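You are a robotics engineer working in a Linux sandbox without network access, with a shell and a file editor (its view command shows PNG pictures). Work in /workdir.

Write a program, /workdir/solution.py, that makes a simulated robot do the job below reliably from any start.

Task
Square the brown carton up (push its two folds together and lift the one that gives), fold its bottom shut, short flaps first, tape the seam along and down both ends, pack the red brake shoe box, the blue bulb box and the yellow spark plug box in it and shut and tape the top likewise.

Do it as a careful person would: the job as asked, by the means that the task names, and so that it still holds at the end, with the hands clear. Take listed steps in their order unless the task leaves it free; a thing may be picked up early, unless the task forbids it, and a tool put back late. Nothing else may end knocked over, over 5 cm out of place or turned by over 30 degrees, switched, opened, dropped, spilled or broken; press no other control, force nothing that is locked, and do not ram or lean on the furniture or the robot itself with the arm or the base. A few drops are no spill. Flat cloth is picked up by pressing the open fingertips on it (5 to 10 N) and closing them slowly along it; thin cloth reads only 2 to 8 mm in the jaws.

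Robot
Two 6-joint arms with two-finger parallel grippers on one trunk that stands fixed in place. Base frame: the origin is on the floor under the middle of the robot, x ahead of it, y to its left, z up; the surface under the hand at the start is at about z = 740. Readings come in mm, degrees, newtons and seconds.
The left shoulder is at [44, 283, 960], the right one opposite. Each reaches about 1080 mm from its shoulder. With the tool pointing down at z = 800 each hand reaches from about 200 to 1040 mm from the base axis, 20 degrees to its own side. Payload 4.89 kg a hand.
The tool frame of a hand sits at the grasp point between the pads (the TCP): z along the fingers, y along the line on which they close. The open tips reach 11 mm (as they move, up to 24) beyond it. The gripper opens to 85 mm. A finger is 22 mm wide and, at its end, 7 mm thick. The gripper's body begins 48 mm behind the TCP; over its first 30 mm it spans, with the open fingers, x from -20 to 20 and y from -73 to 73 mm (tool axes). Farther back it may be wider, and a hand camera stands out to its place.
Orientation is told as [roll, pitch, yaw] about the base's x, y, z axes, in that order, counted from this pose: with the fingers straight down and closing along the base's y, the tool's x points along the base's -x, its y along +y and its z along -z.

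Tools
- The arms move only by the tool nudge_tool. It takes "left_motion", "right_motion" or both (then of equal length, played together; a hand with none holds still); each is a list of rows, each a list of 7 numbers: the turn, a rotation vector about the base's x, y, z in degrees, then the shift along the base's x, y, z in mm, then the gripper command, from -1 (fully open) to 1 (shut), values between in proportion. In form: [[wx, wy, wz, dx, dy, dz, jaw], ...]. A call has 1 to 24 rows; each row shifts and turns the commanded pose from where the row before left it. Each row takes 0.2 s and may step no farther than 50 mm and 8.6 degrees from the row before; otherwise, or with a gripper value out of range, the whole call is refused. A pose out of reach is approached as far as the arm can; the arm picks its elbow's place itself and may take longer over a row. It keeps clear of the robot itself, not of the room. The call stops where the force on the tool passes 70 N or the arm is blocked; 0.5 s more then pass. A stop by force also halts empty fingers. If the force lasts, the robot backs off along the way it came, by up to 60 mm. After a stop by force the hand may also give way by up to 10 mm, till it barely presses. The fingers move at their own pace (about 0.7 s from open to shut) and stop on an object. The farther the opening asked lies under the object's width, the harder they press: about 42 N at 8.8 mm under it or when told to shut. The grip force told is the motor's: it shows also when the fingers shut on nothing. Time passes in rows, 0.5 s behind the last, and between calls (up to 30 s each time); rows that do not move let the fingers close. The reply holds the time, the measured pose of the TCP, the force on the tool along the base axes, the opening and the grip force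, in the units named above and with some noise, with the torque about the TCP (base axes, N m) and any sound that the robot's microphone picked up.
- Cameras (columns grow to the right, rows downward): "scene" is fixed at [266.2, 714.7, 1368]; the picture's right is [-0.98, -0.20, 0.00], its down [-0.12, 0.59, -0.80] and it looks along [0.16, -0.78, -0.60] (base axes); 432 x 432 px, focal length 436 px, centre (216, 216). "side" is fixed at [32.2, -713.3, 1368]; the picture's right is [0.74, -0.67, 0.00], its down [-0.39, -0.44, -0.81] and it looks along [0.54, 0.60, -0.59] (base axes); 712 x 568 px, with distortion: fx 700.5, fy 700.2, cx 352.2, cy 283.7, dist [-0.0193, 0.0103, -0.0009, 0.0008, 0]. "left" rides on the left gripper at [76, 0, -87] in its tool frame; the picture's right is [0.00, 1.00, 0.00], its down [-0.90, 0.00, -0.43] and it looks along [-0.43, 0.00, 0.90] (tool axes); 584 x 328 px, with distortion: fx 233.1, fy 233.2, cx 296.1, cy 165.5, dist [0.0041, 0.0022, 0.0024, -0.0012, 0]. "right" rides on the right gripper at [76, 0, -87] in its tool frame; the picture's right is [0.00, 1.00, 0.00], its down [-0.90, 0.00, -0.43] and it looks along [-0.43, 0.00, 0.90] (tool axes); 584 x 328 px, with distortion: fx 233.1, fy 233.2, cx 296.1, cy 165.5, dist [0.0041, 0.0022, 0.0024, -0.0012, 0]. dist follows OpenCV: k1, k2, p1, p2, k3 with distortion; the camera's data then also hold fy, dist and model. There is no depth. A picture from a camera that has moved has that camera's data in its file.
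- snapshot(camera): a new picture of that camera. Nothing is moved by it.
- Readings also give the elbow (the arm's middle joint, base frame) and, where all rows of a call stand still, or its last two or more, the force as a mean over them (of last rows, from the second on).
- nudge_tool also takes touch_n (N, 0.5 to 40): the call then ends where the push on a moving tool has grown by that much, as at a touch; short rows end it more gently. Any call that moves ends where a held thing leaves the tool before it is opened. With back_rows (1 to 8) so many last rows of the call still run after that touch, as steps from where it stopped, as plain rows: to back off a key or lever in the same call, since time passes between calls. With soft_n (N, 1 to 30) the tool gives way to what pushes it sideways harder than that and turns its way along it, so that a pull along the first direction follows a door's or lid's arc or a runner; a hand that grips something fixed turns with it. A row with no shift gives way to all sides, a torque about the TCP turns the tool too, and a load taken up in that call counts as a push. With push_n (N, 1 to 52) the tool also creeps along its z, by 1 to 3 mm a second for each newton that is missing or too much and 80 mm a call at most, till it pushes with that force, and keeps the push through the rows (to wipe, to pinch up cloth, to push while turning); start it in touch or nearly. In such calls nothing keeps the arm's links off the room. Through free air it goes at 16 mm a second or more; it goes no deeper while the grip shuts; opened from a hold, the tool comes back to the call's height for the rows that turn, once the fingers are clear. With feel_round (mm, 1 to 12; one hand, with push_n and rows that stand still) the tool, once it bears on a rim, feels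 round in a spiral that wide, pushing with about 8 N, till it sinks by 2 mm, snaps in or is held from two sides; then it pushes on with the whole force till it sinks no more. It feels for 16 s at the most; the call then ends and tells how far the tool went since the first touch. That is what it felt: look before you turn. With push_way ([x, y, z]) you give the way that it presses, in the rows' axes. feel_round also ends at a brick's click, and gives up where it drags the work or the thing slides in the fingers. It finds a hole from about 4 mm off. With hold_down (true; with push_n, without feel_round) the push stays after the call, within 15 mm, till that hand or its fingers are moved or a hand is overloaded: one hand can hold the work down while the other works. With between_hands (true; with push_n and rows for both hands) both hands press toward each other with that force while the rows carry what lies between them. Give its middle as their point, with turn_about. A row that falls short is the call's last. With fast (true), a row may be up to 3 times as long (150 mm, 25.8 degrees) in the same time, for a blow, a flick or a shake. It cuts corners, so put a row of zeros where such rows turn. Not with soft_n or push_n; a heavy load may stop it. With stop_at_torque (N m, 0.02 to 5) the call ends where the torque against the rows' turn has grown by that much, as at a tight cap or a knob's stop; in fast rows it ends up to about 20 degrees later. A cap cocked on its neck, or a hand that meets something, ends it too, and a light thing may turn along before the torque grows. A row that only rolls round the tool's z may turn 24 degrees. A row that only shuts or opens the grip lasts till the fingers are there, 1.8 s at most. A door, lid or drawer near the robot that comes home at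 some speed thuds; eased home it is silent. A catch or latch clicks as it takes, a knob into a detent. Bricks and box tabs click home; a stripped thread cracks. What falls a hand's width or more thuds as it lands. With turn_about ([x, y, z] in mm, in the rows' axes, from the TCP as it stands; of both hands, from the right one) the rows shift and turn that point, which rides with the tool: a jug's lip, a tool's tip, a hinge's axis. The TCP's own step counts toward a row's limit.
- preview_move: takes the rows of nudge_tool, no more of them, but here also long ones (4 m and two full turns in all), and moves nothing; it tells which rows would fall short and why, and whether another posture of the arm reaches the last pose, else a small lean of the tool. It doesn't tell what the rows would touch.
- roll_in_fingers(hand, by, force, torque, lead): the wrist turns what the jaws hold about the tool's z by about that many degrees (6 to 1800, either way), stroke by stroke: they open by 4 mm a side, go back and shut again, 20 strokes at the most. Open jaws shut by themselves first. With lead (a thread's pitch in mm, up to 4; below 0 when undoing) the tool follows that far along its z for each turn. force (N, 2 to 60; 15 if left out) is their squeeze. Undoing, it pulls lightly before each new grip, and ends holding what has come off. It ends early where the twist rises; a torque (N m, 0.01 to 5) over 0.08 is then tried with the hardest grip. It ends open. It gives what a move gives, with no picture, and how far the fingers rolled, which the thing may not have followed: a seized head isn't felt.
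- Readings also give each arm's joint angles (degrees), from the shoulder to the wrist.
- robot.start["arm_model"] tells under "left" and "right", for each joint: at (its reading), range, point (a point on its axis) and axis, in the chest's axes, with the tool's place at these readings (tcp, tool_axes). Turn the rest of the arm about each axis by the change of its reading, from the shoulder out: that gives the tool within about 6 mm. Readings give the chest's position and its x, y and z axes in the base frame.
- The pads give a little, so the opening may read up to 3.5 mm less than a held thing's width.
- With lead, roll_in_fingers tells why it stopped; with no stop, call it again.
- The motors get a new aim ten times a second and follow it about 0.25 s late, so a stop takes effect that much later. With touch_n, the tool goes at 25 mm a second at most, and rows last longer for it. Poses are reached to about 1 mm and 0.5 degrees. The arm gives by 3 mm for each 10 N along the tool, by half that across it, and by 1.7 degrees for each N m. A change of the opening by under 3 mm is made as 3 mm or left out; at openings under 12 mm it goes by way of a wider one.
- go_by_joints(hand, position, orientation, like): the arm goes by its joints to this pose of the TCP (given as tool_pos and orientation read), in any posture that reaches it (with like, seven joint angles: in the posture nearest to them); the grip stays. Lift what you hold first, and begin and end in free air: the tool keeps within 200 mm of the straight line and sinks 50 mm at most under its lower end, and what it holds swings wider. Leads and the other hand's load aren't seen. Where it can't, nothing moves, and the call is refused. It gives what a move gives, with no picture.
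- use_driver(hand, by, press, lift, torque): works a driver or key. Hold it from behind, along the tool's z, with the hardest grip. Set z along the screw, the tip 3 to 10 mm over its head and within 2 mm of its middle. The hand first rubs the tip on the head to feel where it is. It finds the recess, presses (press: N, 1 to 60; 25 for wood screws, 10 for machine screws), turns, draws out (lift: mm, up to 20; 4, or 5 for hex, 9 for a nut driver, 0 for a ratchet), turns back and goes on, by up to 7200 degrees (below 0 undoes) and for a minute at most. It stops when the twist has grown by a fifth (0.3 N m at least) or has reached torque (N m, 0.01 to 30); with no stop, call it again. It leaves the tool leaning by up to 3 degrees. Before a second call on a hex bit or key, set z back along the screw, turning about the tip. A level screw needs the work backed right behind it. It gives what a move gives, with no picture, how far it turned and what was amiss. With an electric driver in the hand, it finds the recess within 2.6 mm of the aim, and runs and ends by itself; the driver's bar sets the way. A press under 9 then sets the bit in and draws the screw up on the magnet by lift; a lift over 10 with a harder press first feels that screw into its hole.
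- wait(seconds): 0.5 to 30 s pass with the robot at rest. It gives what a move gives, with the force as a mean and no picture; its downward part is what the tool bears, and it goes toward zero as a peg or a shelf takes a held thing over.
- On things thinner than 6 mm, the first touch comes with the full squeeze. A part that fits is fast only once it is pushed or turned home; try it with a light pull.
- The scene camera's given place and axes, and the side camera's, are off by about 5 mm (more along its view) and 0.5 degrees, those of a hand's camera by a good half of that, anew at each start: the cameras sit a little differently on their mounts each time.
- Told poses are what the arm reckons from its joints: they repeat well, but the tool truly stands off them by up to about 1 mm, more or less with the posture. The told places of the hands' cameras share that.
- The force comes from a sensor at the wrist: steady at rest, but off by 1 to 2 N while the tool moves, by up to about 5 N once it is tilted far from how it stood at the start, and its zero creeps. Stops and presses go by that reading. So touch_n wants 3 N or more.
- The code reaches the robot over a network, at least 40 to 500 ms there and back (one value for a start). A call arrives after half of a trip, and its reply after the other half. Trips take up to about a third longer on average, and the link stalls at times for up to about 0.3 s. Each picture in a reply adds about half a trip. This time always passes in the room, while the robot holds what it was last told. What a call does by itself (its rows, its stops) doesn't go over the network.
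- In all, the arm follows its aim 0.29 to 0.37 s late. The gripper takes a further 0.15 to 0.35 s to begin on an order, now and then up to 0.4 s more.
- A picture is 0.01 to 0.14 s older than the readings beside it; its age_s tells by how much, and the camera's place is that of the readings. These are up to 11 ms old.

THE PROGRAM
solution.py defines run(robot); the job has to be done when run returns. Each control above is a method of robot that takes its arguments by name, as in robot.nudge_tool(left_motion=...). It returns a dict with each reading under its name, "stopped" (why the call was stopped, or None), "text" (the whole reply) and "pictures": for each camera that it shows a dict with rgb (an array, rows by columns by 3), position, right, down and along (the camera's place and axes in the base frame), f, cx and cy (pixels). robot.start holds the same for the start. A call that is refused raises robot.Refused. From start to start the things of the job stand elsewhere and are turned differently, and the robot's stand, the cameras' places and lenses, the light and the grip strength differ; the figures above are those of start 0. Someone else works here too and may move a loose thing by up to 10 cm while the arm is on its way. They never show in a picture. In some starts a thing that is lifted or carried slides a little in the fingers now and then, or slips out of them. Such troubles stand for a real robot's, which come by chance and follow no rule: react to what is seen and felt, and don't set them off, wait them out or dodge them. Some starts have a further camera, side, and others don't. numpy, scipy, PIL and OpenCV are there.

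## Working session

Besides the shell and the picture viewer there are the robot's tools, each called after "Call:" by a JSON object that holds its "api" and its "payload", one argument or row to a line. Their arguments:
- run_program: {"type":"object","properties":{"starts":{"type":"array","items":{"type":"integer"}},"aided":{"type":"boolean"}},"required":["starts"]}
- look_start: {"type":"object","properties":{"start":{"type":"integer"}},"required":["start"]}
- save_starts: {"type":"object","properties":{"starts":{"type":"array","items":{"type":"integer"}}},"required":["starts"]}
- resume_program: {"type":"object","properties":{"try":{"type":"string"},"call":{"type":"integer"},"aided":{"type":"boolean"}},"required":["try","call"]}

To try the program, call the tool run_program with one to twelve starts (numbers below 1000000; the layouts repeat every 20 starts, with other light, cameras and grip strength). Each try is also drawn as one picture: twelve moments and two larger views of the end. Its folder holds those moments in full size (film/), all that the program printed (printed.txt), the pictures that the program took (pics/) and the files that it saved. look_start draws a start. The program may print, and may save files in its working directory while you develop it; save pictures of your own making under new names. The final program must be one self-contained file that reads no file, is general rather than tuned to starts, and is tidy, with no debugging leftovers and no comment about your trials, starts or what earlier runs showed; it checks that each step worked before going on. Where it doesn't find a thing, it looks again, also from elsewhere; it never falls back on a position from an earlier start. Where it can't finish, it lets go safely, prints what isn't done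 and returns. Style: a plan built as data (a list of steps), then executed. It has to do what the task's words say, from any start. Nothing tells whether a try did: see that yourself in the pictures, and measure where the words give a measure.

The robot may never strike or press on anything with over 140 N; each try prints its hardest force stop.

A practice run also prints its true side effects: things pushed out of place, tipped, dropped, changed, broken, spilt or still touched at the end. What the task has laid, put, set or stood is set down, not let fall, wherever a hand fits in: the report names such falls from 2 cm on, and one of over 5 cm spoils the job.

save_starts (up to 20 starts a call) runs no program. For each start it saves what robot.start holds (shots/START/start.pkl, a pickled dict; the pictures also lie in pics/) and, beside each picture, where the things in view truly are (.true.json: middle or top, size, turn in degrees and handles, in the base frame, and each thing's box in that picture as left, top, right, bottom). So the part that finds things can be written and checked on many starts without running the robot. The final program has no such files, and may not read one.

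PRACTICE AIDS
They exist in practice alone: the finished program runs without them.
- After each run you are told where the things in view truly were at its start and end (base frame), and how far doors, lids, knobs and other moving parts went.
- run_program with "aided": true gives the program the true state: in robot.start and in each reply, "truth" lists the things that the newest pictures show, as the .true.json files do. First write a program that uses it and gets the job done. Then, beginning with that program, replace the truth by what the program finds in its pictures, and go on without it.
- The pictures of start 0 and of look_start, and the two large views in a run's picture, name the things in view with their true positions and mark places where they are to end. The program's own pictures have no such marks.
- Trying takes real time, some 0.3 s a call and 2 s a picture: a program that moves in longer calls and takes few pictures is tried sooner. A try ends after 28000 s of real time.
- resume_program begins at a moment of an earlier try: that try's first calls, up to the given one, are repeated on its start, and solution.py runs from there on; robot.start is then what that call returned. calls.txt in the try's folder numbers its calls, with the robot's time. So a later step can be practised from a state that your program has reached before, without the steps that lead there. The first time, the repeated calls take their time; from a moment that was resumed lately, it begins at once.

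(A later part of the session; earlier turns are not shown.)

```bash
cd /workdir; cat dev/things.py
```

```text
# ---------------------------------------------------------------- the things and the ways to handle them

CARD = 3.5
LONG, SHORT, FLAP = 240.0, 170.0, 85.0
LONG_HINGE, SHORT_HINGE = 50.5, 47.0
BOTTOM, TOP = 0, 1
SHORT_FLAPS, LONG_FLAPS = 0, 1
ROLL_WITH_END_UP = {BOTTOM: 180, TOP: 0}
RIM_HEIGHT = {BOTTOM: 2 * LONG_HINGE + FLAP, TOP: 2 * LONG_HINGE + CARD}
# Card springs back: how far each pair of flaps is pushed (less over the packed boxes), and where it then rests.
PUSHED_TO = {(BOTTOM, SHORT_FLAPS): 133, (TOP, SHORT_FLAPS): 110, (BOTTOM, LONG_FLAPS): 90, (TOP, LONG_FLAPS): 90}
RESTS_AT = {(BOTTOM, SHORT_FLAPS): 88, (TOP, SHORT_FLAPS): 71, (BOTTOM, LONG_FLAPS): 53, (TOP, LONG_FLAPS): 53}
# From this angle on, one long flap keeps the short flaps down.
COVERING = 55
# The flat carton's angle, and how far each hand is sent into its fold to squeeze it.
FLAT, OVERLAP = 3, 16.0
FOOTPRINT = cuboid(np.linspace(-124, 124, 7), np.linspace(-89, 89, 5), (0,))

# The gun's frame: x along the handle toward the head, y toward the roll, z along the roller's axis.
GUN = [('handle', np.vstack([cuboid((-55, 76), (-11, 11), (-10, 10)), cuboid((-55, 76), (-5, 5), (-16, 16))])),
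       ('roll', drum(130.5, 26, 53, (-24, 24)))]
GUN_TOP = [('handle', drum(130.5, 26, 35.5, (26,)))]
GUN_BOTTOM = [('handle', drum(130.5, 26, 35.5, (-25,))),
              ('metal', vec((55, -12, -27), (55, 43, -27), (160, 43, -27), (237, -27, -27), (230, -35, -27)))]
GUN_HEIGHT, GUN_NOSE, HANDLE_WIDTH, HANDLE_END = 29.0, 243.0, 22.0, vec(-38, 0, 0)
# It lies on its plate; after a fall it may also lie on its back, or stand on edge. For each posture: the gun's pose
# over its place, the parts that are seen from above, and the width of its handle.
ON_PLATE, ON_BACK, ON_ROLL, ON_ROLLER = range(4)
POSTURES = [(pose(GUN_HEIGHT * Z), GUN + GUN_TOP, HANDLE_WIDTH),
            (pose(21 * Z, rot(Y, -4) @ rot(X, 180)), GUN + GUN_BOTTOM, HANDLE_WIDTH),
            (pose(31 * Z, rot(Y, -22) @ rot(X, -90)), GUN, 32.0), (pose(18 * Z, rot(Y, -7) @ rot(X, 90)), GUN, 32.0)]
HANGING_SPHERES = vec((0, 0, 75, 45), (0, 0, 185, 85), (0, 0, 270, 70))
# What the camera of the hand that holds it sees: the sides of the handle; the edges of the plate, roll and handle.
SIDES_APART, SIDES_HEIGHT = 22.4, 10.0
CROSSING_EDGES = [cuboid((54.8,), range(27, 36, 2), (-25,)), drum(130.5, 26, 55, (-23.5,))[9:11],
                  cuboid((68,), range(-6, 7, 2), (16,))]
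GUN_SPHERES = vec((-42, 0, 0, 20), (-10, 0, 0, 20), (22, 0, 0, 20), (131, 26, 0, 59), (192, -13, 0, 34),
                  (224, -26, 16, 20), (224, -26, -16, 20))
# The hand leans back from the head: so the pads lie slantwise on the handle, and the roller can be pressed on
# harder before the handle levers them open. Where the elbow does not allow that lean, there are lesser ones.
GUN_GRIPS = [aim((57, 0, 4), X * sind(a) - Z * cosd(a), -X) for a in range(30, -1, -2)]
GUN_HOLD = GUN_GRIPS[0]
ROLLER, ROLLER_RADIUS = vec(235, -33, 0), 12.5

BOARD_HEIGHT = 18.0
LEAFLET_FOOT = pose((-96, 0, 0), rot(Y, 27))
LEAFLET = [('paper', place(LEAFLET_FOOT, cuboid((0,), (-210, 210), (0, 297))))]
BOX_SIZES = {'red': (115, 56, 36), 'blue': (78, 46, 44), 'yellow': (90, 28, 27)}
# Where each box goes so that the hand fits in beside it: x, y, yaw and roll in the carton, and the grip's offset.
PACKING = {'red': (-53, -11, -56, -5, 14), 'blue': (57, -18, -127, 8, 8), 'yellow': (-3, 32, 139, -8, -20)}


def leaning_parts(angle):
    """The carton on its lower long wall, with its short walls lifted by `angle` toward +x."""
    lower = cuboid((-121, 121), (-134, 134), (2,))
    return [('card', np.vstack([lower, lower + (SHORT * cosd(angle), 0, max(SHORT * sind(angle) - 2, 7))]))]


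def carton_parts(roll, folds):
    """The panels of the squared carton over its place on the table; x runs along the long walls.

    `folds[end, kind, side]` are the angles of the flaps."""
    panels = []
    for kind, (out, across, half, wide, hinge) in enumerate(((X, Y, LONG / 2, SHORT / 2, SHORT_HINGE),
                                                             (Y, X, SHORT / 2, LONG / 2, LONG_HINGE))):
        for side in (0, 1):
            axes = np.array([(2 * side - 1) * out, across, Z])
            panels.append(cuboid((half, half + CARD), (-wide - CARD, wide + CARD), (-hinge, hinge)) @ axes)
            for end in (BOTTOM, TOP):
                flap = place(pose((half, 0, hinge), rot(Y, -folds[end, kind, side])),
                             cuboid((0, CARD), (-wide, wide), (0, FLAP)))
                panels.append(flap * (1, 1, 2 * end - 1) @ axes)
    turned = np.array(panels) @ rot(X, roll).T
    return [('open card', panel - turned[..., 2].min() * Z) for panel in turned]


def middle_height(roll, folds):
    return carton_parts(roll, folds)[0][1][:, 2].mean()


def block_round(T, parts):
    corners = np.vstack([points for _, points in parts])
    return Block(T @ pose((corners.min(0) + corners.max(0)) / 2), np.ptp(corners, axis=0) / 2)


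def riding(spheres, grip):
    """Spheres of a held thing, in the frame of the tool that stands at `grip` in the thing's frame."""
    return np.column_stack([place(inv(grip), spheres[:, :3]), spheres[:, 3]])


def backed(T, distance):
    return T @ pose((0, 0, -distance))


def fingertips(point, outward, lean, width, up=Z):
    """The hand leaning from `up` toward `outward`, camera outside, the inner edge of both tips at `point`."""
    T = aim(point, -up * cosd(lean) - outward * sind(lean), outward)
    return T @ pose((FINGER / 2, 0, -tip_length(width)))


def squaring_hands(angle):
    """Hand poses at the low fold and at the rising fold, in the frame of the carton's lower long wall.

    On its way up the second hand turns so that one finger comes to bear on the top wall: from there on it
    holds the carton by itself."""
    lean = np.clip(angle - 65, 0, 30)
    squeeze = OVERLAP * np.interp(angle, (8, 15, 25), (1, 0.5, 0))
    rise = 22 * sind(lean)
    low = vec(-121 + squeeze + rise * cosd(angle) - np.interp(angle, (20, 70), (0, 3)), 0, 1 + rise)
    tilt, twist = np.interp(angle, (40, 68), (0, 26)), np.interp(angle, (68, 88), (0, 60))
    depth = np.interp(angle, (0, 30, 70, 86, 92, 110, 135), (15, 22, 20, 20, 25, 25, 23.5))
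    height = max(1, 2 * CARD + SHORT * sind(angle) - depth)
    at_corner = SHORT * cosd(angle) + CARD * sind(angle) - (depth - CARD) * sind(tilt) * sind(twist)
    on_wall = ((height - CARD) * cosd(angle) + CARD) / sind(angle) if angle > 60 else at_corner
    high = vec(120 + max(at_corner, on_wall) - squeeze, 22 - 18 * sind(tilt), height)
    turned = pose(high, rot(Z, -twist) @ rot(X, -tilt)) @ fingertips(vec(0, -25, 0), X, 0, 50)
    return np.array([fingertips(low, -X, lean, 60), turned])


def clamp_hands(height, tilt, gap_mm):
    """Hand poses on the two end walls at a height over the carton's place, tilted about its length."""
    return np.array([fingertips(s * X * (LONG / 2 + CARD + gap_mm) + height * Z, s * X, 30, 70, rot(X, tilt) @ Z)
                     for s in (-1, 1)])


def flap_hands(kind, angle, gap_mm=0.0):
    """Hand poses on two facing flaps folded in by `angle`, from the middle of the long flaps' hinges (the rim)."""
    axis, half, height = (Y, SHORT / 2, 0) if kind == LONG_FLAPS else (X, LONG / 2, SHORT_HINGE - LONG_HINGE)
    radius = np.interp(angle, (0, 60), (70, 60))
    lean = np.interp(angle, (0, 60, 90, 135), (12, 24, 24, 24) if kind == LONG_FLAPS else (6, 16, 18, 12))
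    out = half - radius * sind(angle) + (CARD + gap_mm) * cosd(angle)
    up = height + radius * cosd(angle) + (CARD + gap_mm) * sind(angle)
    return np.array([fingertips(s * out * axis + up * Z, s * axis, lean, 50) for s in (-1, 1)])


def keeping_hand(up):
    """The hand that keeps both short flaps down, a finger on each, beside the long flap on the rim's +y side."""
    return fingertips(vec(0, 22, up), Y, 6, WIDE)


def gun_at(along, up, lean):
    """The gun's pose with its roller's axis at (along, up) from the rim, rolling toward the rim's +x."""
    return aim(vec(along, 0, up), Y, X * sind(lean) - Z * cosd(lean)) @ pose(-ROLLER)


def holding_hand(along, stagger, radius, lean, angle=90):
    """The pose (from the rim) and the opening that keep a fingertip on the same spot of each long flap as it shuts.

    The spots are `radius` from the hinges and `stagger` before and behind `along`, so that the hand can lean aside."""
    across = SHORT / 2 - radius * sind(angle) + CARD * cosd(angle)
    width = min(2 * np.hypot(stagger, across) - 7, WIDE)
    middle = vec(along, 0, radius * cosd(angle) + CARD * sind(angle))
    return fingertips(middle, -unit((across, stagger, 0)), lean, width) @ pose(-FINGER * X), width


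AT_END, ON_SEAM = LONG / 2 + CARD + ROLLER_RADIUS, CARD + ROLLER_RADIUS
# The roller's straight runs: from and to (along, up), the way that it presses, and the gun's lean.
FIRST_END = ((-AT_END, -56), (-AT_END, -4), (1, 0), 5)
SEAM = ((-117, ON_SEAM), (120, ON_SEAM), (0, -1), -20)
SECOND_END = ((AT_END, -6), (AT_END, -56), (-1, 0), -60)
# Its stops in free air, as along, up and lean.
GUN_ARRIVES = (-AT_END - 30, -8, -2)
ROUND_FIRST_EDGE = [(-AT_END - 12, -4, 5), (-AT_END - 12, 32, -4)]
ROUND_SECOND_EDGE = [(120, ON_SEAM + 12, -20), (AT_END + 16, ON_SEAM + 8, -45), (AT_END + 16, -6, -60)]
GUN_LEAVES = [(AT_END + 10, -48, -56), (AT_END + 16, 10, -50), (AT_END + 20, 110, -35)]
# The other hand holds the flaps shut till the roller is on them, and steadies the carton for the second end.
FIRST_HOLD, FIRST_HOLD_UNTIL = (80, 29, 62, 45), -78
SECOND_HOLD, SECOND_HOLD_FROM = (-85, 0, 44, 15), 80


def box_grip(hue, size):
    """The tool's pose in a box's frame."""
    return pose((PACKING[hue][4], 0, size[2] / 2 + tip_length(size[1]) - 20), DOWN)


def packed_pose(hue, size, way):
    """A box's pose just over the floor of the upright carton, in one of four mirrored layouts."""
    x, y, yaw, roll, _ = PACKING[hue]
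    T = pose((x, y, 2 * CARD + 3 + size[2] / 2 + size[1] / 2 * sind(abs(roll))), rot(Z, yaw) @ rot(X, roll))
    return pose(R=rot(Z, 180 * (way // 2))) @ (MIRROR @ T @ MIRROR if way % 2 else T)


def seen_hold(picture, tool):
    """How the gun sits in the fingers. The handle's width tells how near it is to the camera and roughly where it
    points; the edges that cross the picture farther off tell the rest."""
    rows, middle = np.arange(40, 205), int(picture.K[0, 2])
    slope = np.abs(ndimage.gaussian_filter(picture.rgb @ vec(1, -1, 0), (1, 1.2), order=(0, 1))) + 1e-3

    def edge(side):
        rough = 20 + np.argmax(picture.hues['red'][rows, middle + 20 * side::side] < 0.5, 1)
        rough = np.clip(np.polyval(stats.siegelslopes(rough, rows), rows), 20, 200).round().astype(int)
        near = rough[:, None] + np.arange(-4, 5)
        return stats.siegelslopes(np.average(near, 1, slope[rows[:, None], middle + side * near] ** 4), rows)

    widths = np.add(edge(-1), edge(1))
    near, far = (place(inv(tool), picture.on_ray((middle, row), picture.K[0, 0] * SIDES_APART / np.polyval(widths, row)))
                 * (1, 0, 1) for row in (55, 170))
    sides = aim(near, cross(far - near, Y), far - near)
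    turns, slides = np.arange(-5, 5, 0.15), np.arange(0, 65, 0.7)
    guns = (np.array([sides @ pose(R=rot(Y, a)) for a in turns])[:, None]
            @ np.array([pose((x, 0, -SIDES_HEIGHT)) for x in slides]))
    to_orange = np.clip(-ndimage.gaussian_filter(picture.blueness, 1.2, order=(1, 0)), 0, 0.12)
    score = sum(picture.sample(to_orange, place(tool @ guns, points)).mean(-1) for points in CROSSING_EDGES)
    return inv(guns.reshape(-1, 4, 4)[np.argmax(score - 0.002 * turns[:, None] ** 2)])


class Ground:
    """A map of the table top: how far each spot is from the edge and from anything that lies on it."""
    CELL, HEIGHT = 5.0, 75.0
    CORNER = vec(100, -1150, TABLE)

    def __init__(self, pictures, carton, gun):
        cells = self.CORNER + self.CELL * np.stack([*np.mgrid[:250, :380], np.zeros((250, 380))], -1)
        green = np.max([p.sample(p.hues['table'] * (p.light > -0.7), cells) for p in pictures], 0) > 0.6
        green = ndimage.binary_opening(ndimage.binary_closing(green), iterations=2)
        labels, _ = ndimage.label(ndimage.binary_opening(green, np.ones((13, 13))))
        areas = np.bincount(labels[labels > 0])
        spots = cells[np.isin(labels, np.flatnonzero(areas > areas.max() / 8))]
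        (x, y), size, yaw = cv2.minAreaRect(np.float32(spots[:, :2]))
        self.table = Block(flat_pose(x, y, yaw, TABLE - 100), (size[0] / 2, size[1] / 2, 100))
        self.front, self.back = np.percentile(spots[:, 0], (0.2, 99.8))
        taken = ~green & (self.table.distance(cells - 100 * Z) < -15) & (carton.distance(cells + 5 * Z) > 14)
        taken = ndimage.binary_opening(taken) | (gun.distance(cells + GUN_HEIGHT * Z) < 0)
        self.free = self.CELL * (ndimage.distance_transform_edt(~taken) - ndimage.distance_transform_edt(taken))

    def beside(self, points):
        index = np.nan_to_num((points - self.CORNER)[..., :2]) / self.CELL
        return ndimage.map_coordinates(self.free, np.moveaxis(index, -1, 0), order=1, mode='nearest')

    def distance(self, points):
        beside, over = self.beside(points), points[..., 2] - TABLE - self.HEIGHT
        return np.hypot(np.maximum(beside, 0), np.maximum(over, 0)) + np.minimum(np.maximum(beside, over), 0)

    def overhang(self, frames, outline):
        """For each frame, how far a footprint sticks out over the table's edge."""
        return np.maximum(self.table.distance(place(frames, outline) - 100 * Z).max(-1), 0)

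    def room_for(self, frames, outline):
        return np.minimum(self.beside(place(frames, outline)).min(-1), 45 - 0.8 * self.overhang(frames, outline))


class Thing:
    """Something on the table: its painted parts over a level pose, and where it was last seen."""
    hand = 'right'

    def __init__(self, name, parts, hue, area, least, spin):
        self.name, self.parts, self.hue, self.area, self.least, self.spin = name, parts, hue, area, least, spin
        self.place = self.shape = None

    def reshape(self, *shape):
        self.shape = shape

    def shapes(self):
        """The shapes in which it may be found, the likeliest first."""
        return [self.shape or ()]

    def twins(self, T):
        """The poses that look the same as T."""
        return [T]

    def looks(self):
        return self.parts

    def corners(self):
        return np.vstack([points for _, points in self.parts])

    def middle(self):
        """Where, on the table, the middle of its patch of colour lies."""
        return self.parts[0][1].mean(0) * (1, 1, 0)

    def distance(self, points):
        return np.min([block_round(self.place, [part]).distance(points) for part in self.parts], 0)

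    def best_fit(self, pictures, within):
        """The best pose no farther than `within` from the last, the weight that it covers and how well it fits."""
        patches = [T for p in pictures for T in p.patches(self.hue, TABLE + 0.7 * self.corners()[:, 2].max(), *self.area)]
        seeds = [T @ pose(-self.middle()) for T in spun(patches, self.spin)]
        if self.place is not None:
            seeds = [self.place] + [T for T in seeds if apart(T, self.place)[0] < within]
        return fit(pictures, self.looks(), seeds, np.clip(np.ptp(self.corners()[:, 0]) / 12, 8, 30))

    def spot(self, pictures, within=140, shapes=None):
        """Find it in whichever shape fits best; the first has the benefit of the doubt. False if none fits."""
        before, found = self.shape or (), []
        for i, shape in enumerate(shapes or self.shapes()):
            self.reshape(*shape)
            T, total, quality = self.best_fit(pictures, within)
            if quality >= self.least:
                found.append((total * (1 if i else 1.03), T, shape))
        if not found:
            self.reshape(*before)
            return False
        _, T, shape = max(found, key=lambda f: f[0])
        self.reshape(*shape)
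        self.place = T if self.place is None else min(self.twins(T), key=lambda twin: apart(twin, self.place)[1])
        return True


class Carton(Thing):
    """Leaning at first, by an angle that is FLAT when it lies folded; then a square tube, rolled about its length."""

    def __init__(self):
        super().__init__('carton', None, 'card', (1.5e4, 3e5), 0.55, 90)
        self.reshape(FLAT, 0, np.zeros((2, 2, 2)))
        self.maybe = []

    def reshape(self, *shape):
        self.shape = self.lean, self.roll, self.folds = shape
        self.parts = carton_parts(self.roll, self.folds) if self.lean == 90 else leaning_parts(self.lean)

    def shapes(self):
        return [self.shape] + [s for s in self.maybe if not all(map(np.array_equal, s, self.shape))]

    def folded(self, flaps, angle):
        """Its shape with some flaps, an index into its folds, at another angle."""
        folds = self.folds.copy()
        folds[flaps] = angle
        return self.lean, self.roll, folds

    def twins(self, T):
        return [T, T @ pose(2 * self.middle(), rot(Z, 180))]

    def middle(self):
        return block_round(pose(), self.parts).T[:3, 3] * (1, 1, 0)

    def distance(self, points):
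        return block_round(self.place, self.parts).distance(points)

    def rim(self, end):
        return self.place @ pose(RIM_HEIGHT[end] * Z)

    def tell_sides(self, pictures):
        """The flat carton's outline is the same both ways round: the slots between its upper flaps tell which."""
        def slot_depth(T):
            depths = []
            for v, p in itertools.product((*range(-125, -55, 10), *range(65, 135, 10)), pictures):
                across = place(T, [(u, v, 11) for u in np.arange(38, 63)])
                if p.sample(p.hues['card'], across[[0, -1]]).min() > 0.5:
                    light = p.sample(p.light, across)
                    depths.append(np.median(light) - light.min())
            return np.mean(depths or [0])

        self.place = max(self.twins(self.place), key=slot_depth)

    def tape_seen(self, end, pictures):
        """For the first end, the seam and the second end: the share of it that is more orange than the card beside it."""
        def yellowness(picture, points):
            return -picture.sample(picture.blueness, place(self.rim(end), points), np.nan)

        runs = [cuboid((s * (LONG / 2 + CARD),), (0,), np.arange(-30, -5, 4)) for s in (-1, 1)]
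        shares = []
        for points, facing in ((runs[0], -X), (cuboid(np.arange(-110, 111, 10), (0,), (CARD,)), Z), (runs[1], X)):
            gains = [np.fmax(yellowness(p, points + 9 * Y), yellowness(p, points - 9 * Y))
                     - np.fmin(yellowness(p, points + 48 * Y), yellowness(p, points - 48 * Y))
                     for p in pictures if (place(inv(self.rim(end)), p.told[:3, 3]) - points[0]) @ facing > 20]
            shares.append(np.mean(np.any(np.array(gains) > 0.12, 0)))
        return shares


class Loose(Thing):
    """A thing to be picked up. `grip` is the tool's pose in the thing's frame to take it with, `hold` the one that it
    is held with, and `home` where it was first taken from."""
    grip = hold = home = None

    def way_up(self):
        """The tool's poses from taking it to holding it; it may turn in the fingers up to the fourth."""
        taken = pose(self.hold[:3, 3], self.grip[:3, :3])
        return [self.place @ self.body @ T @ blend(taken, self.hold, min(i / 3, 1)) for i, T in enumerate(self.lifted())]


class Gun(Loose):
    opening, squeeze, spheres, best_hold = 45.0, SHUT, GUN_SPHERES, GUN_HOLD

    def __init__(self):
        super().__init__('tape gun', None, 'red', (1500, 6000), 0.4, 180)
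        self.reshape(ON_PLATE)

    def reshape(self, posture):
        self.shape, self.posture = (posture,), posture
        self.body, parts, self.width = POSTURES[posture]
        self.parts, self.least = moved(self.body, parts), 0.4 if posture == ON_PLATE else 0.5

    def shapes(self):
        postures = [ON_PLATE] if self.home is None else range(len(POSTURES))
        return [(p,) for p in sorted(postures, key=lambda p: p != self.posture)]

    def lifted(self):
        """Held level, its weight would turn it in the fingers: so the handle is drawn up about the nose till the gun
        hangs head down, well over the table. The nose is only pulled nearer where the arm would not reach."""
        pull = np.clip(np.linalg.norm((place(self.place, GUN_NOSE * X) - SHOULDER)[:2]) - 700, 0, 120)
        return [pose((GUN_NOSE - pull * (a / 70) ** 2, 0, up - GUN_HEIGHT), rot(Y, a)) @ pose((-GUN_NOSE, 0, GUN_HEIGHT))
                for a, up in ((0, 0), (12, 0), (24, 0), (36, 0), (48, 14), (60, 30), (70, 95))]

    def best_fit(self, pictures, within):
        """It may have fallen far. A red box looks much like its handle, so the head has to fit by itself as well."""
        T, total, quality = super().best_fit(pictures, np.inf)
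        return T, total, quality and min(quality, agreement(pictures, moved(T, self.parts[1:]))[1] + 0.1)

    def fetching(self, lean, turn):
        """Tool poses that take it by the end of its handle, draw it up till it hangs, stand it on its nose at its home,
        and lay it down there: on its plate or, if it is on edge, on its roll, from where it is tipped over."""
        def at_end(at, posture, lean, turn):
            return backed(at @ pose(place(POSTURES[posture][0], HANDLE_END), rot(Y, lean) @ rot(Z, turn) @ DOWN), 15)

        def laid(a):
            at = home @ pose((length * (1 - sind(a)), 0, 8 + (length - 25) * cosd(a) / cosd(first)))
            return at_end(at, ON_ROLL if on_edge else ON_PLATE, -30 * cosd(a), turn + 180 * other_way)

        on_edge, other_way = self.posture in (ON_ROLL, ON_ROLLER), self.posture in (ON_BACK, ON_ROLLER)
        home, first = (self.home @ flat_pose(35, 45, 10, 0), 18) if on_edge else (self.home @ pose(30 * X), 6)
        length = GUN_NOSE - HANDLE_END[0]
        tipping = [home @ pose((0, -27, 6), rot(X, a)) @ pose(27 * Y) @ inv(home) @ laid(90) for a in (15, 30, 45, 55)]
        return [at_end(self.place, self.posture, lean, turn), at_end(shifted(self.place, 350 * Z), self.posture, 0, turn),
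                *map(laid, np.linspace(first, 90, 12)), *tipping * on_edge]

    def spot(self, pictures, within=140, shapes=None):
        if not super().spot(pictures, within, shapes):
            return False
        elbow = joints_for(self.hand, self.place @ self.body @ np.array(GUN_GRIPS))[:, 2]
        self.grip = GUN_GRIPS[np.argmin(np.maximum(np.nan_to_num(elbow, nan=180), JOINT_RANGE[2, 1] - 5))]
        return True


class Box(Loose):
    """A box that lies on the board, the table or the carton's floor; on its back, unless it has fallen."""
    hand = 'left'

    def __init__(self, hue):
        super().__init__(hue + ' box', None, hue, (250, 1.1e4), 0.35, 360)
        self.reshape(BOARD_HEIGHT, False)

    def reshape(self, *shape):
        self.shape = self.level, self.on_side = shape
        self.size = vec(*BOX_SIZES[self.hue])[[0, 2, 1] if self.on_side else [0, 1, 2]]
        self.body = pose((self.level + self.size[2] / 2) * Z)
        self.parts = [(self.hue, place(self.body, centred(self.size)))]
        self.grip = self.best_hold = box_grip(self.hue, self.size)
        self.width, self.opening, self.squeeze = np.minimum(self.size[1] + vec(0, 26, -9), WIDE)
        radius = np.hypot(*self.size[1:]) / 2
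        self.spheres = np.array([(x, 0, 0, radius) for x in np.linspace(-1, 1, 3) * (self.size[0] - radius) / 2])

    def shapes(self):
        sides = [False] if self.home is None else [False, True]
        return [self.shape] + [s for s in itertools.product((BOARD_HEIGHT, 0), sides) if s != self.shape]

    def twins(self, T):
        return spun([T], 180)

    def lifted(self):
        return [pose(up * Z) for up in range(0, 121, 30)]

    def looks(self):
        """Its colour has to end where the box does."""
        return [('not ' + self.hue, place(self.body, centred(self.size + 24)))] + self.parts

    def spot(self, pictures, within=140, shapes=None):
        """A box that is still at its place also lies as it did. Of any other, one picture does not tell the height."""
        before = self.place
        if shapes is None and before is not None:
            if super().spot(pictures, within, [self.shape]) and apart(before, self.place)[0] < 12:
                return True
            self.place = before
            if len(pictures) == 1:
                return False
        return super().spot(pictures, within, shapes)
```

```bash
cd /workdir; cat dev/places.py dev/aid2.py dev/dry.py
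```

```text
# ---------------------------------------------------------------- choosing where to work

ENOUGH = 40.0
# Standing on its open flaps, the carton turns a little as the long flaps are pressed shut.
SWAY = pose(R=rot(Z, 3))
BOTTOM_SHUT = np.repeat((90, 0), 4).reshape(2, 2, 2)


def by_hand(hands, poses):
    """The poses of each of two hands, from an array of poses whose last index is the hand."""
    return dict(zip(hands, np.moveaxis(np.array(poses), -3, 0)))


def pair_room(poses, hands, widths, blocks):
    """The least clearance of each choice in an array of poses [choice, moment, hand]."""
    return least_room({h: (poses[:, :, i], hand_spheres(w)) for i, (h, w) in enumerate(zip(hands, widths))}, blocks)


def best_place(ground, ys, yaws, tests, cost):
    """The place on the table with the most room under all tests, less its cost; and that score.

    Each test sees only the places still in the race, and the best few are tried again more finely."""
    choices = flat_pose(*cuboid(ground.front + np.arange(110, 340, 18), ys, yaws).T)
    for _ in range(2):
        room = np.full(len(choices), ENOUGH)
        for test in tests:
            keep = room >= min(np.sort(room)[-160:][0], 0)
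            choices = choices[keep]
            batches = np.array_split(choices, len(choices) // 60 + 1)
            room = np.minimum(room[keep], np.concatenate([test(batch) for batch in batches]))
        scores = room - cost(choices)
        best = choices[np.argsort(-scores)[:4]]
        choices = (best[:, None] @ flat_pose(*cuboid((-7, 0, 7), (-7, 0, 7), (-3, 0, 3)).T, z=0)).reshape(-1, 4, 4)
    return best[0], scores.max()


def beside_fold(T, ground):
    """Where the hand that is to squeeze a fold at the pose T comes down: clear of the fold and of other things."""
    spots = cuboid(np.arange(6, 23, 2), np.arange(-40, 41, 10), (0,))
    poses = T @ np.array([pose(spot + OVERLAP * X) for spot in spots])
    room = ground.beside(place(poses, cuboid((-11, 11), (-38, -25, 25, 38), (0,)))).min(1) - 8
    return poses[np.argmax(np.minimum(room, spots[:, 0]) - np.abs(spots[:, 1]) / 20)]


def lifting_place(flat, goal, angle):
    """The carton slides from where it lies to its goal while it is lifted."""
    return slide(flat, goal, np.interp(angle, (15, 60), (0, 1)))


def lifting_hands(flat, goal, angles, mirrored):
    hands = np.array([squaring_hands(a) for a in angles])
    places = np.stack([lifting_place(flat, goal, a) for a in angles], -3)
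    return places[..., None, :, :] @ (MIRROR @ hands @ MIRROR if mirrored else hands)


def carrying_hands(start, goal, roll, quarter, tilt, folds, fractions):
    """Hand poses [moment, hand] that carry the clamped carton just over the table and roll it by `quarter`."""
    hands = [clamp_hands(middle_height(roll + quarter * t, folds) + 15, tilt + quarter * t, -8) for t in fractions]
    return np.stack([slide(start, goal, t) for t in fractions], -3)[..., None, :, :] @ np.array(hands)


def carrying_room(start, goal, roll, quarter, tilt, folds, blocks):
    """Clearance for carrying the carton to each of the goals, and for the hands' ways in and out."""
    path = carrying_hands(start, goal, roll, quarter, tilt, folds, np.linspace(0, 1, 5))
    come, go = (F[:, None, None] @ clamp_hover(middle_height(roll + q, folds), tilt + q)
                for F, q in ((start + 0 * goal, 0), (goal, quarter)))
    return pair_room(np.concatenate([come, path, go], 1), HANDS, (70, 70), blocks)


def clamp_hover(height, tilt):
    return backed(clamp_hands(height, tilt, 38), 30)


def squaring_place(flat, ground, blocks):
    """Where to square and turn the carton; whether the left hand lifts it."""
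    def leaning_carton(choices):
        rooms = []
        for angle in (28, 38, 48, 60, 90, 137):
            section = [(u + d * cosd(angle), d * sind(angle)) for u in np.linspace(-124, 124, 7) for d in (0,)]
            section += [(u + d * cosd(angle), d * sind(angle)) for u in (-124, 124) for d in (45, 90, 130, 170)]
            points = place(lifting_place(flat, choices, angle),
                           [(u, v, z) for u, z in section for v in np.linspace(-136, 136, 5)])
            rooms.append(np.min([blocks[name].distance(points) for name in blocks if name != 'table'], (0, 2)))
        return np.min(rooms, 0) + 15

    def turning(choices):
        level = choices @ pose(R=rot(Z, 180 * mirrored))
        return np.max([np.minimum(*[carrying_room(level, level, roll, -90, tilt, BOTTOM_SHUT, blocks)
                                    for roll in (180, 90)]) for tilt in (30, 45)], 0)

    def lifting(choices):
        hands, high = HANDS[::-1] if mirrored else HANDS, {n: b for n, b in blocks.items() if n != 'table'}
        both = pair_room(lifting_hands(flat, choices, (30, 42, 54, 70, 94), mirrored), hands, (60, 50), high)
        alone = lifting_hands(flat, choices, (115, 137), mirrored)[:, :, 1]
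        return np.minimum(both + 10, least_room({hands[1]: (alone, hand_spheres(50))}, high))

    def cost(choices):
        turn = np.abs(wrap(yaw_of(choices) - yaw_of(flat)))
        return 0.02 * np.linalg.norm(choices[:, :2, 3] - flat[:2, 3], axis=1) + 0.06 * turn

    tests = [lambda c: ground.room_for(c, cuboid((-124, 0, 134), (-136, 0, 136), (0,))), leaning_carton, turning, lifting]
    found = []
    for mirrored in (False, True):
        yaws = np.arange(-90, -55, 10) + 180 * mirrored
        if np.abs(wrap(yaws - yaw_of(flat))).min() < 100:
            found.append((*best_place(ground, np.arange(-340, 20, 18), yaws, tests, cost), mirrored))
    goal, _, mirrored = max(found, key=lambda f: f[1])
    return goal, mirrored


def folding_room(places, end, kind, hands, blocks):
    moments = [pose(60 * Z) @ flap_hands(kind, 0, 20)] + [flap_hands(kind, a) for a in (0, PUSHED_TO[end, kind])]
    if (end, kind) == (TOP, LONG_FLAPS):
        moments += [(flap_hands(kind, COVERING)[0], keeping_hand(up)) for up in (-10, 125)]
    return pair_room((places @ pose(RIM_HEIGHT[end] * Z))[:, None, None] @ np.array(moments), hands, (50, 50), blocks)


def folding_hands(at, end, kind, blocks):
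    """Which hand takes which of two facing flaps."""
    return max((HANDS, HANDS[::-1]), key=lambda hands: folding_room(at[None], end, kind, hands, blocks))


def taping_room(places, end, blocks):
    def free(stop):
        return gun_at(*stop) @ GUN_HOLD

    def on(run, i):
        return free((*run[i], run[3]))

    first, second = holding_hand(*FIRST_HOLD)[0], holding_hand(*SECOND_HOLD)[0]
    stops = [GUN_ARRIVES, (-AT_END - 16, -56, FIRST_END[3]), *ROUND_FIRST_EDGE]
    moments = [(first, T) for T in (*map(free, stops), on(FIRST_END, 1))]
    moments += [(shifted(first, 25 * Z), free((FIRST_HOLD_UNTIL, ON_SEAM, SEAM[3]))),
                (shifted(second, 50 * Z), free((SECOND_HOLD_FROM, ON_SEAM, SEAM[3])))]
    moments += [(second, T) for T in (on(SEAM, 1), on(SECOND_END, 0), on(SECOND_END, 1), *map(free, GUN_LEAVES))]
    poses = by_hand(HANDS, (places @ pose(RIM_HEIGHT[end] * Z))[:, None, None] @ np.array(moments))
    with_gun = np.vstack([hand_spheres(HANDLE_WIDTH), riding(GUN_SPHERES, GUN_HOLD)])
    return least_room({'left': (poses['left'], hand_spheres(WIDE)), 'right': (poses['right'], with_gun)}, blocks)


def packing_hands(hue, size, way):
    """Tool poses over the carton's place: above it, inside its flaps, over the box's spot, and on it."""
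    down = packed_pose(hue, size, way) @ box_grip(hue, size)
    inside = pose((0.6 * down[0, 3], -22 * down[1, 0], down[2, 3] + 48), packed_level(hue, way))
    return np.array([shifted(inside, 160 * Z), inside, shifted(down, 42 * Z), down])


def packed_level(hue, way):
    return (flat_pose(0, 0, yaw_of(packed_pose(hue, BOX_SIZES[hue], way))) @ pose(R=DOWN))[:3, :3]


def packing_room(places, way, blocks):
    moments = np.array([packing_hands(hue, size, way)[[0, 3]] for hue, size in BOX_SIZES.items()])
    high = {name: b for name, b in blocks.items() if name != 'table'}
    return least_room({'left': (places[:, None, None] @ moments, hand_spheres(56))}, high).min(1)


def closing_tests(ground, blocks):
    """Tests of the room that the carton leaves, at a place, for folding, taping and packing."""
    def folding(choices):
        return np.min([np.max([folding_room(choices, end, kind, hands, blocks) for hands in (HANDS, HANDS[::-1])], 0)
                       for end in (BOTTOM, TOP) for kind in (SHORT_FLAPS, LONG_FLAPS)], 0)

    return [lambda c: ground.room_for(c, FOOTPRINT), lambda c: taping_room(c @ SWAY, BOTTOM, blocks),
            lambda c: taping_room(c, TOP, blocks), folding,
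            lambda c: np.max([packing_room(c, way, blocks) for way in range(4)], 0)]


def closing_place(turning, ground, blocks):
    """Where the carton is to stand for folding, taping and packing."""
    def carrying(choices):
        return np.max([carrying_room(turning, choices, 0, 0, t, BOTTOM_SHUT, blocks) for t in (-45, -30, 0, 15)], 0)

    def cost(choices):
        way = np.linalg.norm(choices[:, :2, 3] - turning[:2, 3], axis=1)
        return 0.01 * way + 0.15 * ground.overhang(choices, FOOTPRINT) + 0.2 * np.abs(yaw_of(choices) + 126)

    return best_place(ground, np.arange(-330, -40, 18), np.arange(-164, -105, 7),
                      closing_tests(ground, blocks) + [carrying], cost)[0]


# ---------------------------------------------------------------- practice only
import base64, json, pickle, sys, time, traceback, zlib
def r1(v,n=1): return np.round(v,n).tolist()
class Counting:
    def __init__(s,robot,n): s.r,s.n,s.start,s.Refused=robot,n,robot.start,robot.Refused
    def __getattr__(s,k):
        def call(**a):
            s.n+=1; t0=time.perf_counter(); r=getattr(s.r,k)(**a); WALL[k]=WALL.get(k,0)+time.perf_counter()-t0; return r
        return call
NAMES={'carton':'brown carton','tape gun':'red tape gun','red box':'red brake shoe box','blue box':'blue bulb box','yellow box':'yellow spark plug box'}
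WALL={}; T0=time.perf_counter(); LOG=open('log.txt','w'); TEXT=open('text.txt','w'); BRIEF=[]
class Dev(Job):
    verbose=0; troubles=0; most=3
    def __init__(s,robot,n=0):
        super().__init__(Counting(robot,n)); s.T={}; s.seen=[]; s.note_truth(robot.start); s.keep=True
    def note_truth(s,r):
        L=r.get('truth') or []
        for t in L:
            n=t['name'].replace('brown carton ',''); o=s.T.get(n); s.T[n]=t
        s.seen=[t['name'].replace('brown carton ','') for t in L]
    def snapshot(s,c,name=None):
        r=s.robot.snapshot(camera=c); s.note_truth(r); pic=r['pictures'][c]; name=name or 'c%03d%s'%(s.robot.n,c[0])
        if s.keep:
            cv2.imwrite(name+'.png',pic['rgb'][:,:,::-1])
            json.dump({**{k:(v.tolist() if isinstance(v,np.ndarray) else v) for k,v in pic.items() if k!='rgb'},'truth':r.get('truth'),'hand':c,'tint':r1(s.tints.get(c,0),4),'mount':r1(s.mounts.get(c,0),6),
                   'carton':s.carton.place is not None and [s.carton.place.tolist(),float(s.carton.lean),float(s.carton.roll),s.carton.folds.tolist()],
                   'read':{k:v for k,v in s.read.items() if k.startswith(('left_','right_'))}},open(name+'.json','w'))
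        return {**pic,'hidden':s.in_front(c) if c in HANDS else []}
    def say(s,*a,brief=False):
        line='[%d %.0fs] '%(s.robot.n,s.read['t'])+' '.join(map(str,a)); print(line,file=LOG,flush=True)
        if brief: BRIEF.append(line[:170])
    def state(s,tag,cam=None):
        s.snapshot(cam or ('side' if 'side' in s.robot.start['pictures'] or s.side else 'scene'),tag); c=s.T.get('brown carton',{})
        s.say(tag,c.get('centre'),c.get('yaw'),c.get('tilt'),'' if 'brown carton' in s.seen else 'old',' '.join(''.join(w[0] for w in n.split())+str(round(t['now'])) for n,t in sorted(s.T.items(),key=lambda x:x[0][::-1]) if 'now' in t and n in s.seen))
    side=False
    def attempt(s,step,*a):
        r=super().attempt(step,*a)
        if r:
            s.say('TROUBLE',step.__name__,a,r,brief=True); s.rim=None; s.state('t%d'%s.robot.n); s.troubles+=1
            if s.troubles>=s.most or s.read['t']>1300: raise KeyError('enough')
        return r
    def run(s,paths,*a,**k):
        ok=super().run(paths,*a,**k)
        e={h:r1(apart(s.aim[h],s.pose(h))) for h in paths}
        if max(max(d[0]/14,d[1]/6) for d in e.values())>1 or s.verbose>2 or (not ok and 'touch_n' not in k):
            s.say('   OFF',e,{h:r1(s.read[h+'_joint angles'],0) for h in paths},s.read['stopped'])
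        return ok
    def reach(s,goals,n=7.0):
        try: super().reach(goals,n)
        except Trouble:
            s.say('  reach F',{h:r1(s.force(h)) for h in goals},s.read['stopped']); raise
        if s.verbose and n>10: s.state('p%d'%s.robot.n)
    def squeeze(s,*a):
        f=super().squeeze(*a); s.say('squeeze',r1(f)); return f
    def carry(s,goal,q,t):
        s.say('carry',xy(s.carton.place),s.carton.roll,'->',xy(goal),q,t,'room',r1(carrying_room(s.carton.place,goal[None],s.carton.roll,q,t,s.carton.folds,s.clutter()))); super().carry(goal,q,t)
    def check_hold(s,thing):
        super().check_hold(thing); o=''; tool=s.pose(thing.hand); t=s.T.get(NAMES[thing.name]) if NAMES[thing.name] in s.seen else None
        if thing is s.gun:
            if t:
                P=place(inv(tool),[t['centre'],t['handles'][0]])
                model=lambda p:pose(GUN_HOLD[:3,3]+(p[1],0,p[2]),rot(Y,p[0])@GUN_HOLD[:3,:3])
                o=r1(optimize.least_squares(lambda p:(place(inv(model(p)),[(93.3,17.2,0),(0,0,0)])-P).ravel(),[0,0,0]).x)
            s.say('gun in hand',r1([turn_between(GUN_HOLD,thing.hold)[1],*(thing.hold-GUN_HOLD)[[0,2],3]]),'g0 %.0f'%(30-apart(thing.grip,GUN_HOLD)[1]),'N',s.read['right_finger_force'],'true',o,'w',s.width('right'))
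        else:
            s.snapshot('left'); t=s.T.get(NAMES[thing.name]) if NAMES[thing.name] in s.seen else None
            s.say('box in hand','w',s.width('left'),t and ('true',r1(place(thing.grip@inv(tool),t['centre'])),t['tilt']))
    def fetch_gun(s):
        t=s.T['red tape gun']; s.say('FETCH',s.gun.posture,xy(s.gun.place),'true',t['handles'],t['yaw'],t['tilt'],brief=True); super().fetch_gun()
    def roll(s,rim,*a):
        s.rim=rim; log=[]
        for p in super().roll(rim,*a):
            log.append(r1((inv(rim)@s.pose('right')@inv(s.gun.hold)@pose(ROLLER))[:3,3],0)); yield p
        s.say('rolled',log[0],log[-1],s.sounds.count('rip')); s.rim=None
        if s.verbose: s.state('r%d'%s.robot.n)
    rim=None
    def hold_flaps(s,rim,hold,*a):
        super().hold_flaps(rim,hold,*a); T=holding_hand(*hold)[0]; s.say('held',r1((inv(rim)@s.pose('left')-T)[:3,3]))
        if s.verbose: s.state('h%d'%s.robot.n)
    def touch(s,hand,*a):
        r=super().touch(hand,*a); s.say('  touch',hand,r1(r),r1(s.force(hand)),(s.read['stopped'] or '')[:60]); return r
    def note(s,reply):
        super().note(reply)
        print(s.robot.n,reply.get('text','').replace('\n',' | ')[:1500],file=TEXT,flush=True)
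        if s.rim is not None: s.say('    roller',r1((inv(s.rim)@s.pose('right')@inv(s.gun.hold)@pose(ROLLER))[:3,3]),'F',r1(s.force('right')@s.rim[:3,:3]),'M',r1(s.read['right_wrist_torque']@s.rim[:3,:3],2),'w',s.width('right'),'L',r1(s.force('left')@s.rim[:3,:3]),reply.get('heard'))
        elif reply.get('heard') and 'rip' not in str(reply['heard']): s.say('heard',reply['heard'])
    def save(s,k):
        d={a:v for a,v in s.__dict__.items() if a not in('robot','read','random','T','seen','keep','verbose','troubles','most')}
        def plain(v):
            if isinstance(v,(Thing,Block,Ground)): return ('obj',type(v).__name__,id(v),{a:(np.float16(b) if a=='free' else plain(b)) for a,b in v.__dict__.items()})
            if isinstance(v,dict): return {a:plain(b) for a,b in v.items()}
            return v
        open('state%s.txt'%k,'w').write('%d %s'%(s.robot.n,base64.b64encode(zlib.compress(pickle.dumps(plain(d)))).decode()))
    def restore(s,text):
        n,blob=text.split(); s.robot.n=int(n); made={}
        def real(v):
            if isinstance(v,tuple) and len(v)==4 and isinstance(v[0],str) and v[0]=='obj':
                if v[2] not in made:
                    made[v[2]]=o=object.__new__(globals()[v[1]]); o.__dict__.update({a:(np.float64(b) if a=='free' else real(b)) for a,b in v[3].items()})
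                return made[v[2]]
            if isinstance(v,dict): return {a:real(b) for a,b in v.items()}
            return v
        s.__dict__.update(real(pickle.loads(zlib.decompress(base64.b64decode(blob)))))
xy=lambda T:(round(T[0,3]),round(T[1,3]),round(float(yaw_of(T))))
JOB=[None]
_fit=Thing.best_fit
def best_fit(t,pictures,within):
    T,total,q=_fit(t,pictures,within); s=JOB[0]; n=NAMES.get(t.name); o=''
    if T is not None and n in s.T:
        u=s.T[n]; c=place(T,(93.3,17.2,0)) if t is s.gun else T[:3,3]; d=c[:2]-u['centre'][:2]
        if t is s.carton and t.lean==90:
            W=[s.T[w]['centre'] for w in('left wall','right wall') if w in s.seen]
            d=c[:2]-np.mean(W,0)[:2] if len(W)==2 else d*np.nan
        o='err %s %.1f'%(r1(d),wrap(yaw_of(T)-u['yaw'],0,180))
    sh=(t.lean,int(t.roll),np.int32(t.folds).ravel().tolist()) if t is s.carton else t.shape
    s.say('  fit',t.name,str(sh).replace(' ',''),xy(T) if T is not None else None,'q%.2f'%q,'n%d'%total,o); return T,total,q
Thing.best_fit=best_fit
_seen=Carton.tape_seen
def tape_seen(c,*a):
    r=_seen(c,*a); JOB[0].say('tape seen',r1(r,2)); return r
Carton.tape_seen=tape_seen
def begin(robot):
    JOB[0]=job=Dev(robot); job.side='side' in robot.start['pictures']
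    if STATE: job.restore(STATE)
    return job
def steps(job,first,last=None,states=True):
    global print
    real=print; print=lambda *a,**k: real(*a,**k) if k else None
    try:
        for k,entry in list(enumerate(PLAN))[first:last]:
            job.say('==',k,entry[0],'wall %.0f'%(time.perf_counter()-T0),{k:round(v) for k,v in WALL.items()})
            if not job.do(*entry): job.say('GAVE UP at',k,brief=True); break
            if states: job.state('s%d'%k)
            job.save(k+1)
        else: job.say('all done',brief=True)
    except Exception: job.say(traceback.format_exc()); BRIEF.append(traceback.format_exc()[-500:])
    real('\n'.join(BRIEF[:7]+BRIEF[7:][-1:]))
# kinematic dry run of the whole plan on the recorded layouts (no physics, no pictures)
import os,sys,time,pickle,warnings,traceback; warnings.simplefilter('ignore'); exec(open('/tmp/base.py').read())
W=pickle.load(open('dev/worlds.pkl','rb')); LAY=pickle.load(open('dev/layouts.pkl','rb'))
NAME={'red':'red brake shoe box','blue':'blue bulb box','yellow':'yellow spark plug box'}
xy=lambda T:(round(T[0,3]),round(T[1,3]),round(float(yaw_of(T))))
class R:
    class Refused(Exception): pass
    start={h+k:v for h in HANDS for k,v in (('_tool_pos',REST[h][:3,3]),('_orientation',[0,0,0]),('_finger_force',0),('_grip_width',85))}
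class Dry(Job):
    def __init__(s,n,seed=0,moves=()):
        super().__init__(R); s.n=n; s.low={}; s.rows=0; s.rng=np.random.default_rng(seed); s.moves=dict(moves); s.target=None; s.carries=0
    def survey(s):
        w=W[s.n]; g=Ground.__new__(Ground); g.__dict__.update(w['ground']); g.table=Block(*g.table)
        s.blocks.update({'ground':g,'leaflet':Block(w['L']@LEAFLET_FOOT@pose((10,0,149)),(10,210,149)),'shelf':Block(pose((g.back-100,0,1475)),(200,1000,100))})
        s.carton.place=w['C']; s.gun.place=flat_pose(*xy(w['G']))
        for k,b in s.boxes.items(): u=LAY[s.n][NAME[k]]; b.place=flat_pose(*u['centre'][:2],u['yaw'])
        s.gun.spot([])
        for t in (s.carton,s.gun,*s.boxes.values()): s.blocks[t.name]=t
        for h in HANDS: s.aim[h]=survey_views(h)[-1]
    def pose(s,h): return s.aim[h] if hasattr(s,'aim') else REST[h]
    def width(s,h): return getattr(s,'w',{}).get(h,85) if not hasattr(s,'jaw') else max(s.jaw[h],s.target.width if s.target is not None and s.target.hand==h and s.jaw[h]<s.target.width else 0)
    def force(s,h): return vec(20,20,0)*0+s.f
    f=np.zeros(3)
    def wait(s,*a): pass
    def look(s,h): return []
    def squeeze(s,hands,goals,axis): s.move(by_hand(hands,goals)); return [20,20]
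    def hold_down(s,h,n): s.holding_down.add(h)
    def check_hold(s,t): pass
    def holds(s,t): return True
    def take(s,t): s.target=t; super().take(t)
    def carry(s,*a):
        s.carries+=1; s.cl=getattr(s,'cl',[])+[(s.step,int(a[1]),int(a[2]),round(carrying_room(s.carton.place,a[0][None],s.carton.roll,a[1],a[2],s.carton.folds,s.clutter())[0]))]; s.f=vec(20,20,0)*np.sign(a[0][:3,0]); super().carry(*a); s.f=np.zeros(3); s.carton.place=s.carton.place@flat_pose(*s.rng.normal(0,(2,2,1)),z=0)
    def hold_flaps(s,rim,hold,angles):
        super().hold_flaps(rim,hold,angles)
        if len(angles)>1: s.carton.place=s.carton.place@flat_pose(1,-3,3,z=0)
    def close_in(s,thing,*a):
        key=(s.step,thing.name)
        if key in s.moves: thing.jump=s.moves.pop(key)
        super().close_in(thing,*a)
    def touch(s,hand,goal,n=4,step=4):
        left={4:24,3.5:12}.get(n,0); d=apart(s.aim[hand],goal)[0]; s.move({hand:blend(s.aim[hand],goal,max(0,1-left/max(d,1e-6)))}); return left
    def roll(s,*a):
        for p in super().roll(*a): s.sounds+='rip'*2; yield p
    def run(s,paths,step=45,turn=8,**o):
        s.sounds+='rip'; s.holding_down-=set(paths)
        paths={h:[p] if np.ndim(p)==2 else list(p) for h,p in paths.items()}; P={h:[] for h in HANDS}
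        for goals in zip(*paths.values()):
            goals={**s.aim,**dict(zip(paths,goals))}; n=int(max(np.max(np.divide(apart(s.aim[h],goals[h]),(25,6))) for h in HANDS))+1
            s.rows+=int(max(np.max(np.divide(apart(s.aim[h],goals[h]),(step,turn)))-1e-6 for h in HANDS))+1
            for h in HANDS: P[h]+=[blend(s.aim[h],goals[h],(i+1)/n) for i in range(n)]
            s.aim=goals
        bodies=[]
        for h in HANDS:
            q=joints_for(h,np.array(P[h])); bodies.append(arm_spheres(h,q,s.spheres(h)))
            if h not in paths: continue
            B={k:v for k,v in s.blocks.items() if k in('leaflet','shelf') or (k=='ground' or k=='tape gun') and not(s.target is not None and s.target.hand==h) or s.travelling}
            for k,v in clearances(h,q,s.spheres(h),B).items(): s.lowest(h[0]+'.'+k+('%d'%(1+np.minimum(q-JOINT_RANGE[:,0],JOINT_RANGE[:,1]-q).min(0).argmin()) if k=='joints' else '')+'*'*s.travelling,v.min())
            if np.isnan(q).any(): s.read['stopped']='reach'; return False
        s.lowest('arms',gap(*bodies).min()); return True
    travelling=False
    def travel(s,*a):
        s.travelling=True
        try: super().travel(*a)
        finally: s.travelling=False
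    def lowest(s,k,v): s.low[k]=min(s.low.get(k,1e9),v)
def spot(t,pictures,within=140,shapes=None):
    if shapes: t.reshape(*shapes[0])
    if getattr(t,'jump',None) is not None: t.place=shifted(t.place,t.jump[:2]@np.eye(3)[:2])@pose(R=rot(Z,t.jump[2])); t.jump=None
    return True
Thing.spot=Box.spot=spot;  Carton.tape_seen=lambda *a:[1]
def dry(n,seed=0,moves=(),limit=6):
    j=Dry(n,seed,moves); t0=time.time(); o=[]
    for k,(name,step,*a) in enumerate(PLAN):
        j.step=k; j.low={}; j.target=None
        try: (j.survey if k==0 else lambda:step(j,*a))()
        except Trouble as e: o.append('%d: FAIL %s @%s'%(k,e,[f.name for f in traceback.extract_tb(sys.exc_info()[2])][2:5])); break
        finally:
            low={a:round(v) for a,v in j.low.items() if v<limit}
            if low: o.append('%d:%s'%(k,str(low).replace("'",'').replace(' ','')))
    print(n,xy(j.turning) if j.turning is not None else '',xy(j.closing) if j.closing is not None else '','c%d r%d %.0fs'%(j.carries,j.rows,time.time()-t0),' '.join(o),str(getattr(j,'cl','')).replace(' ',''),flush=True)
if __name__=='__main__':
    for n in map(int,sys.argv[1:]): dry(n)
```

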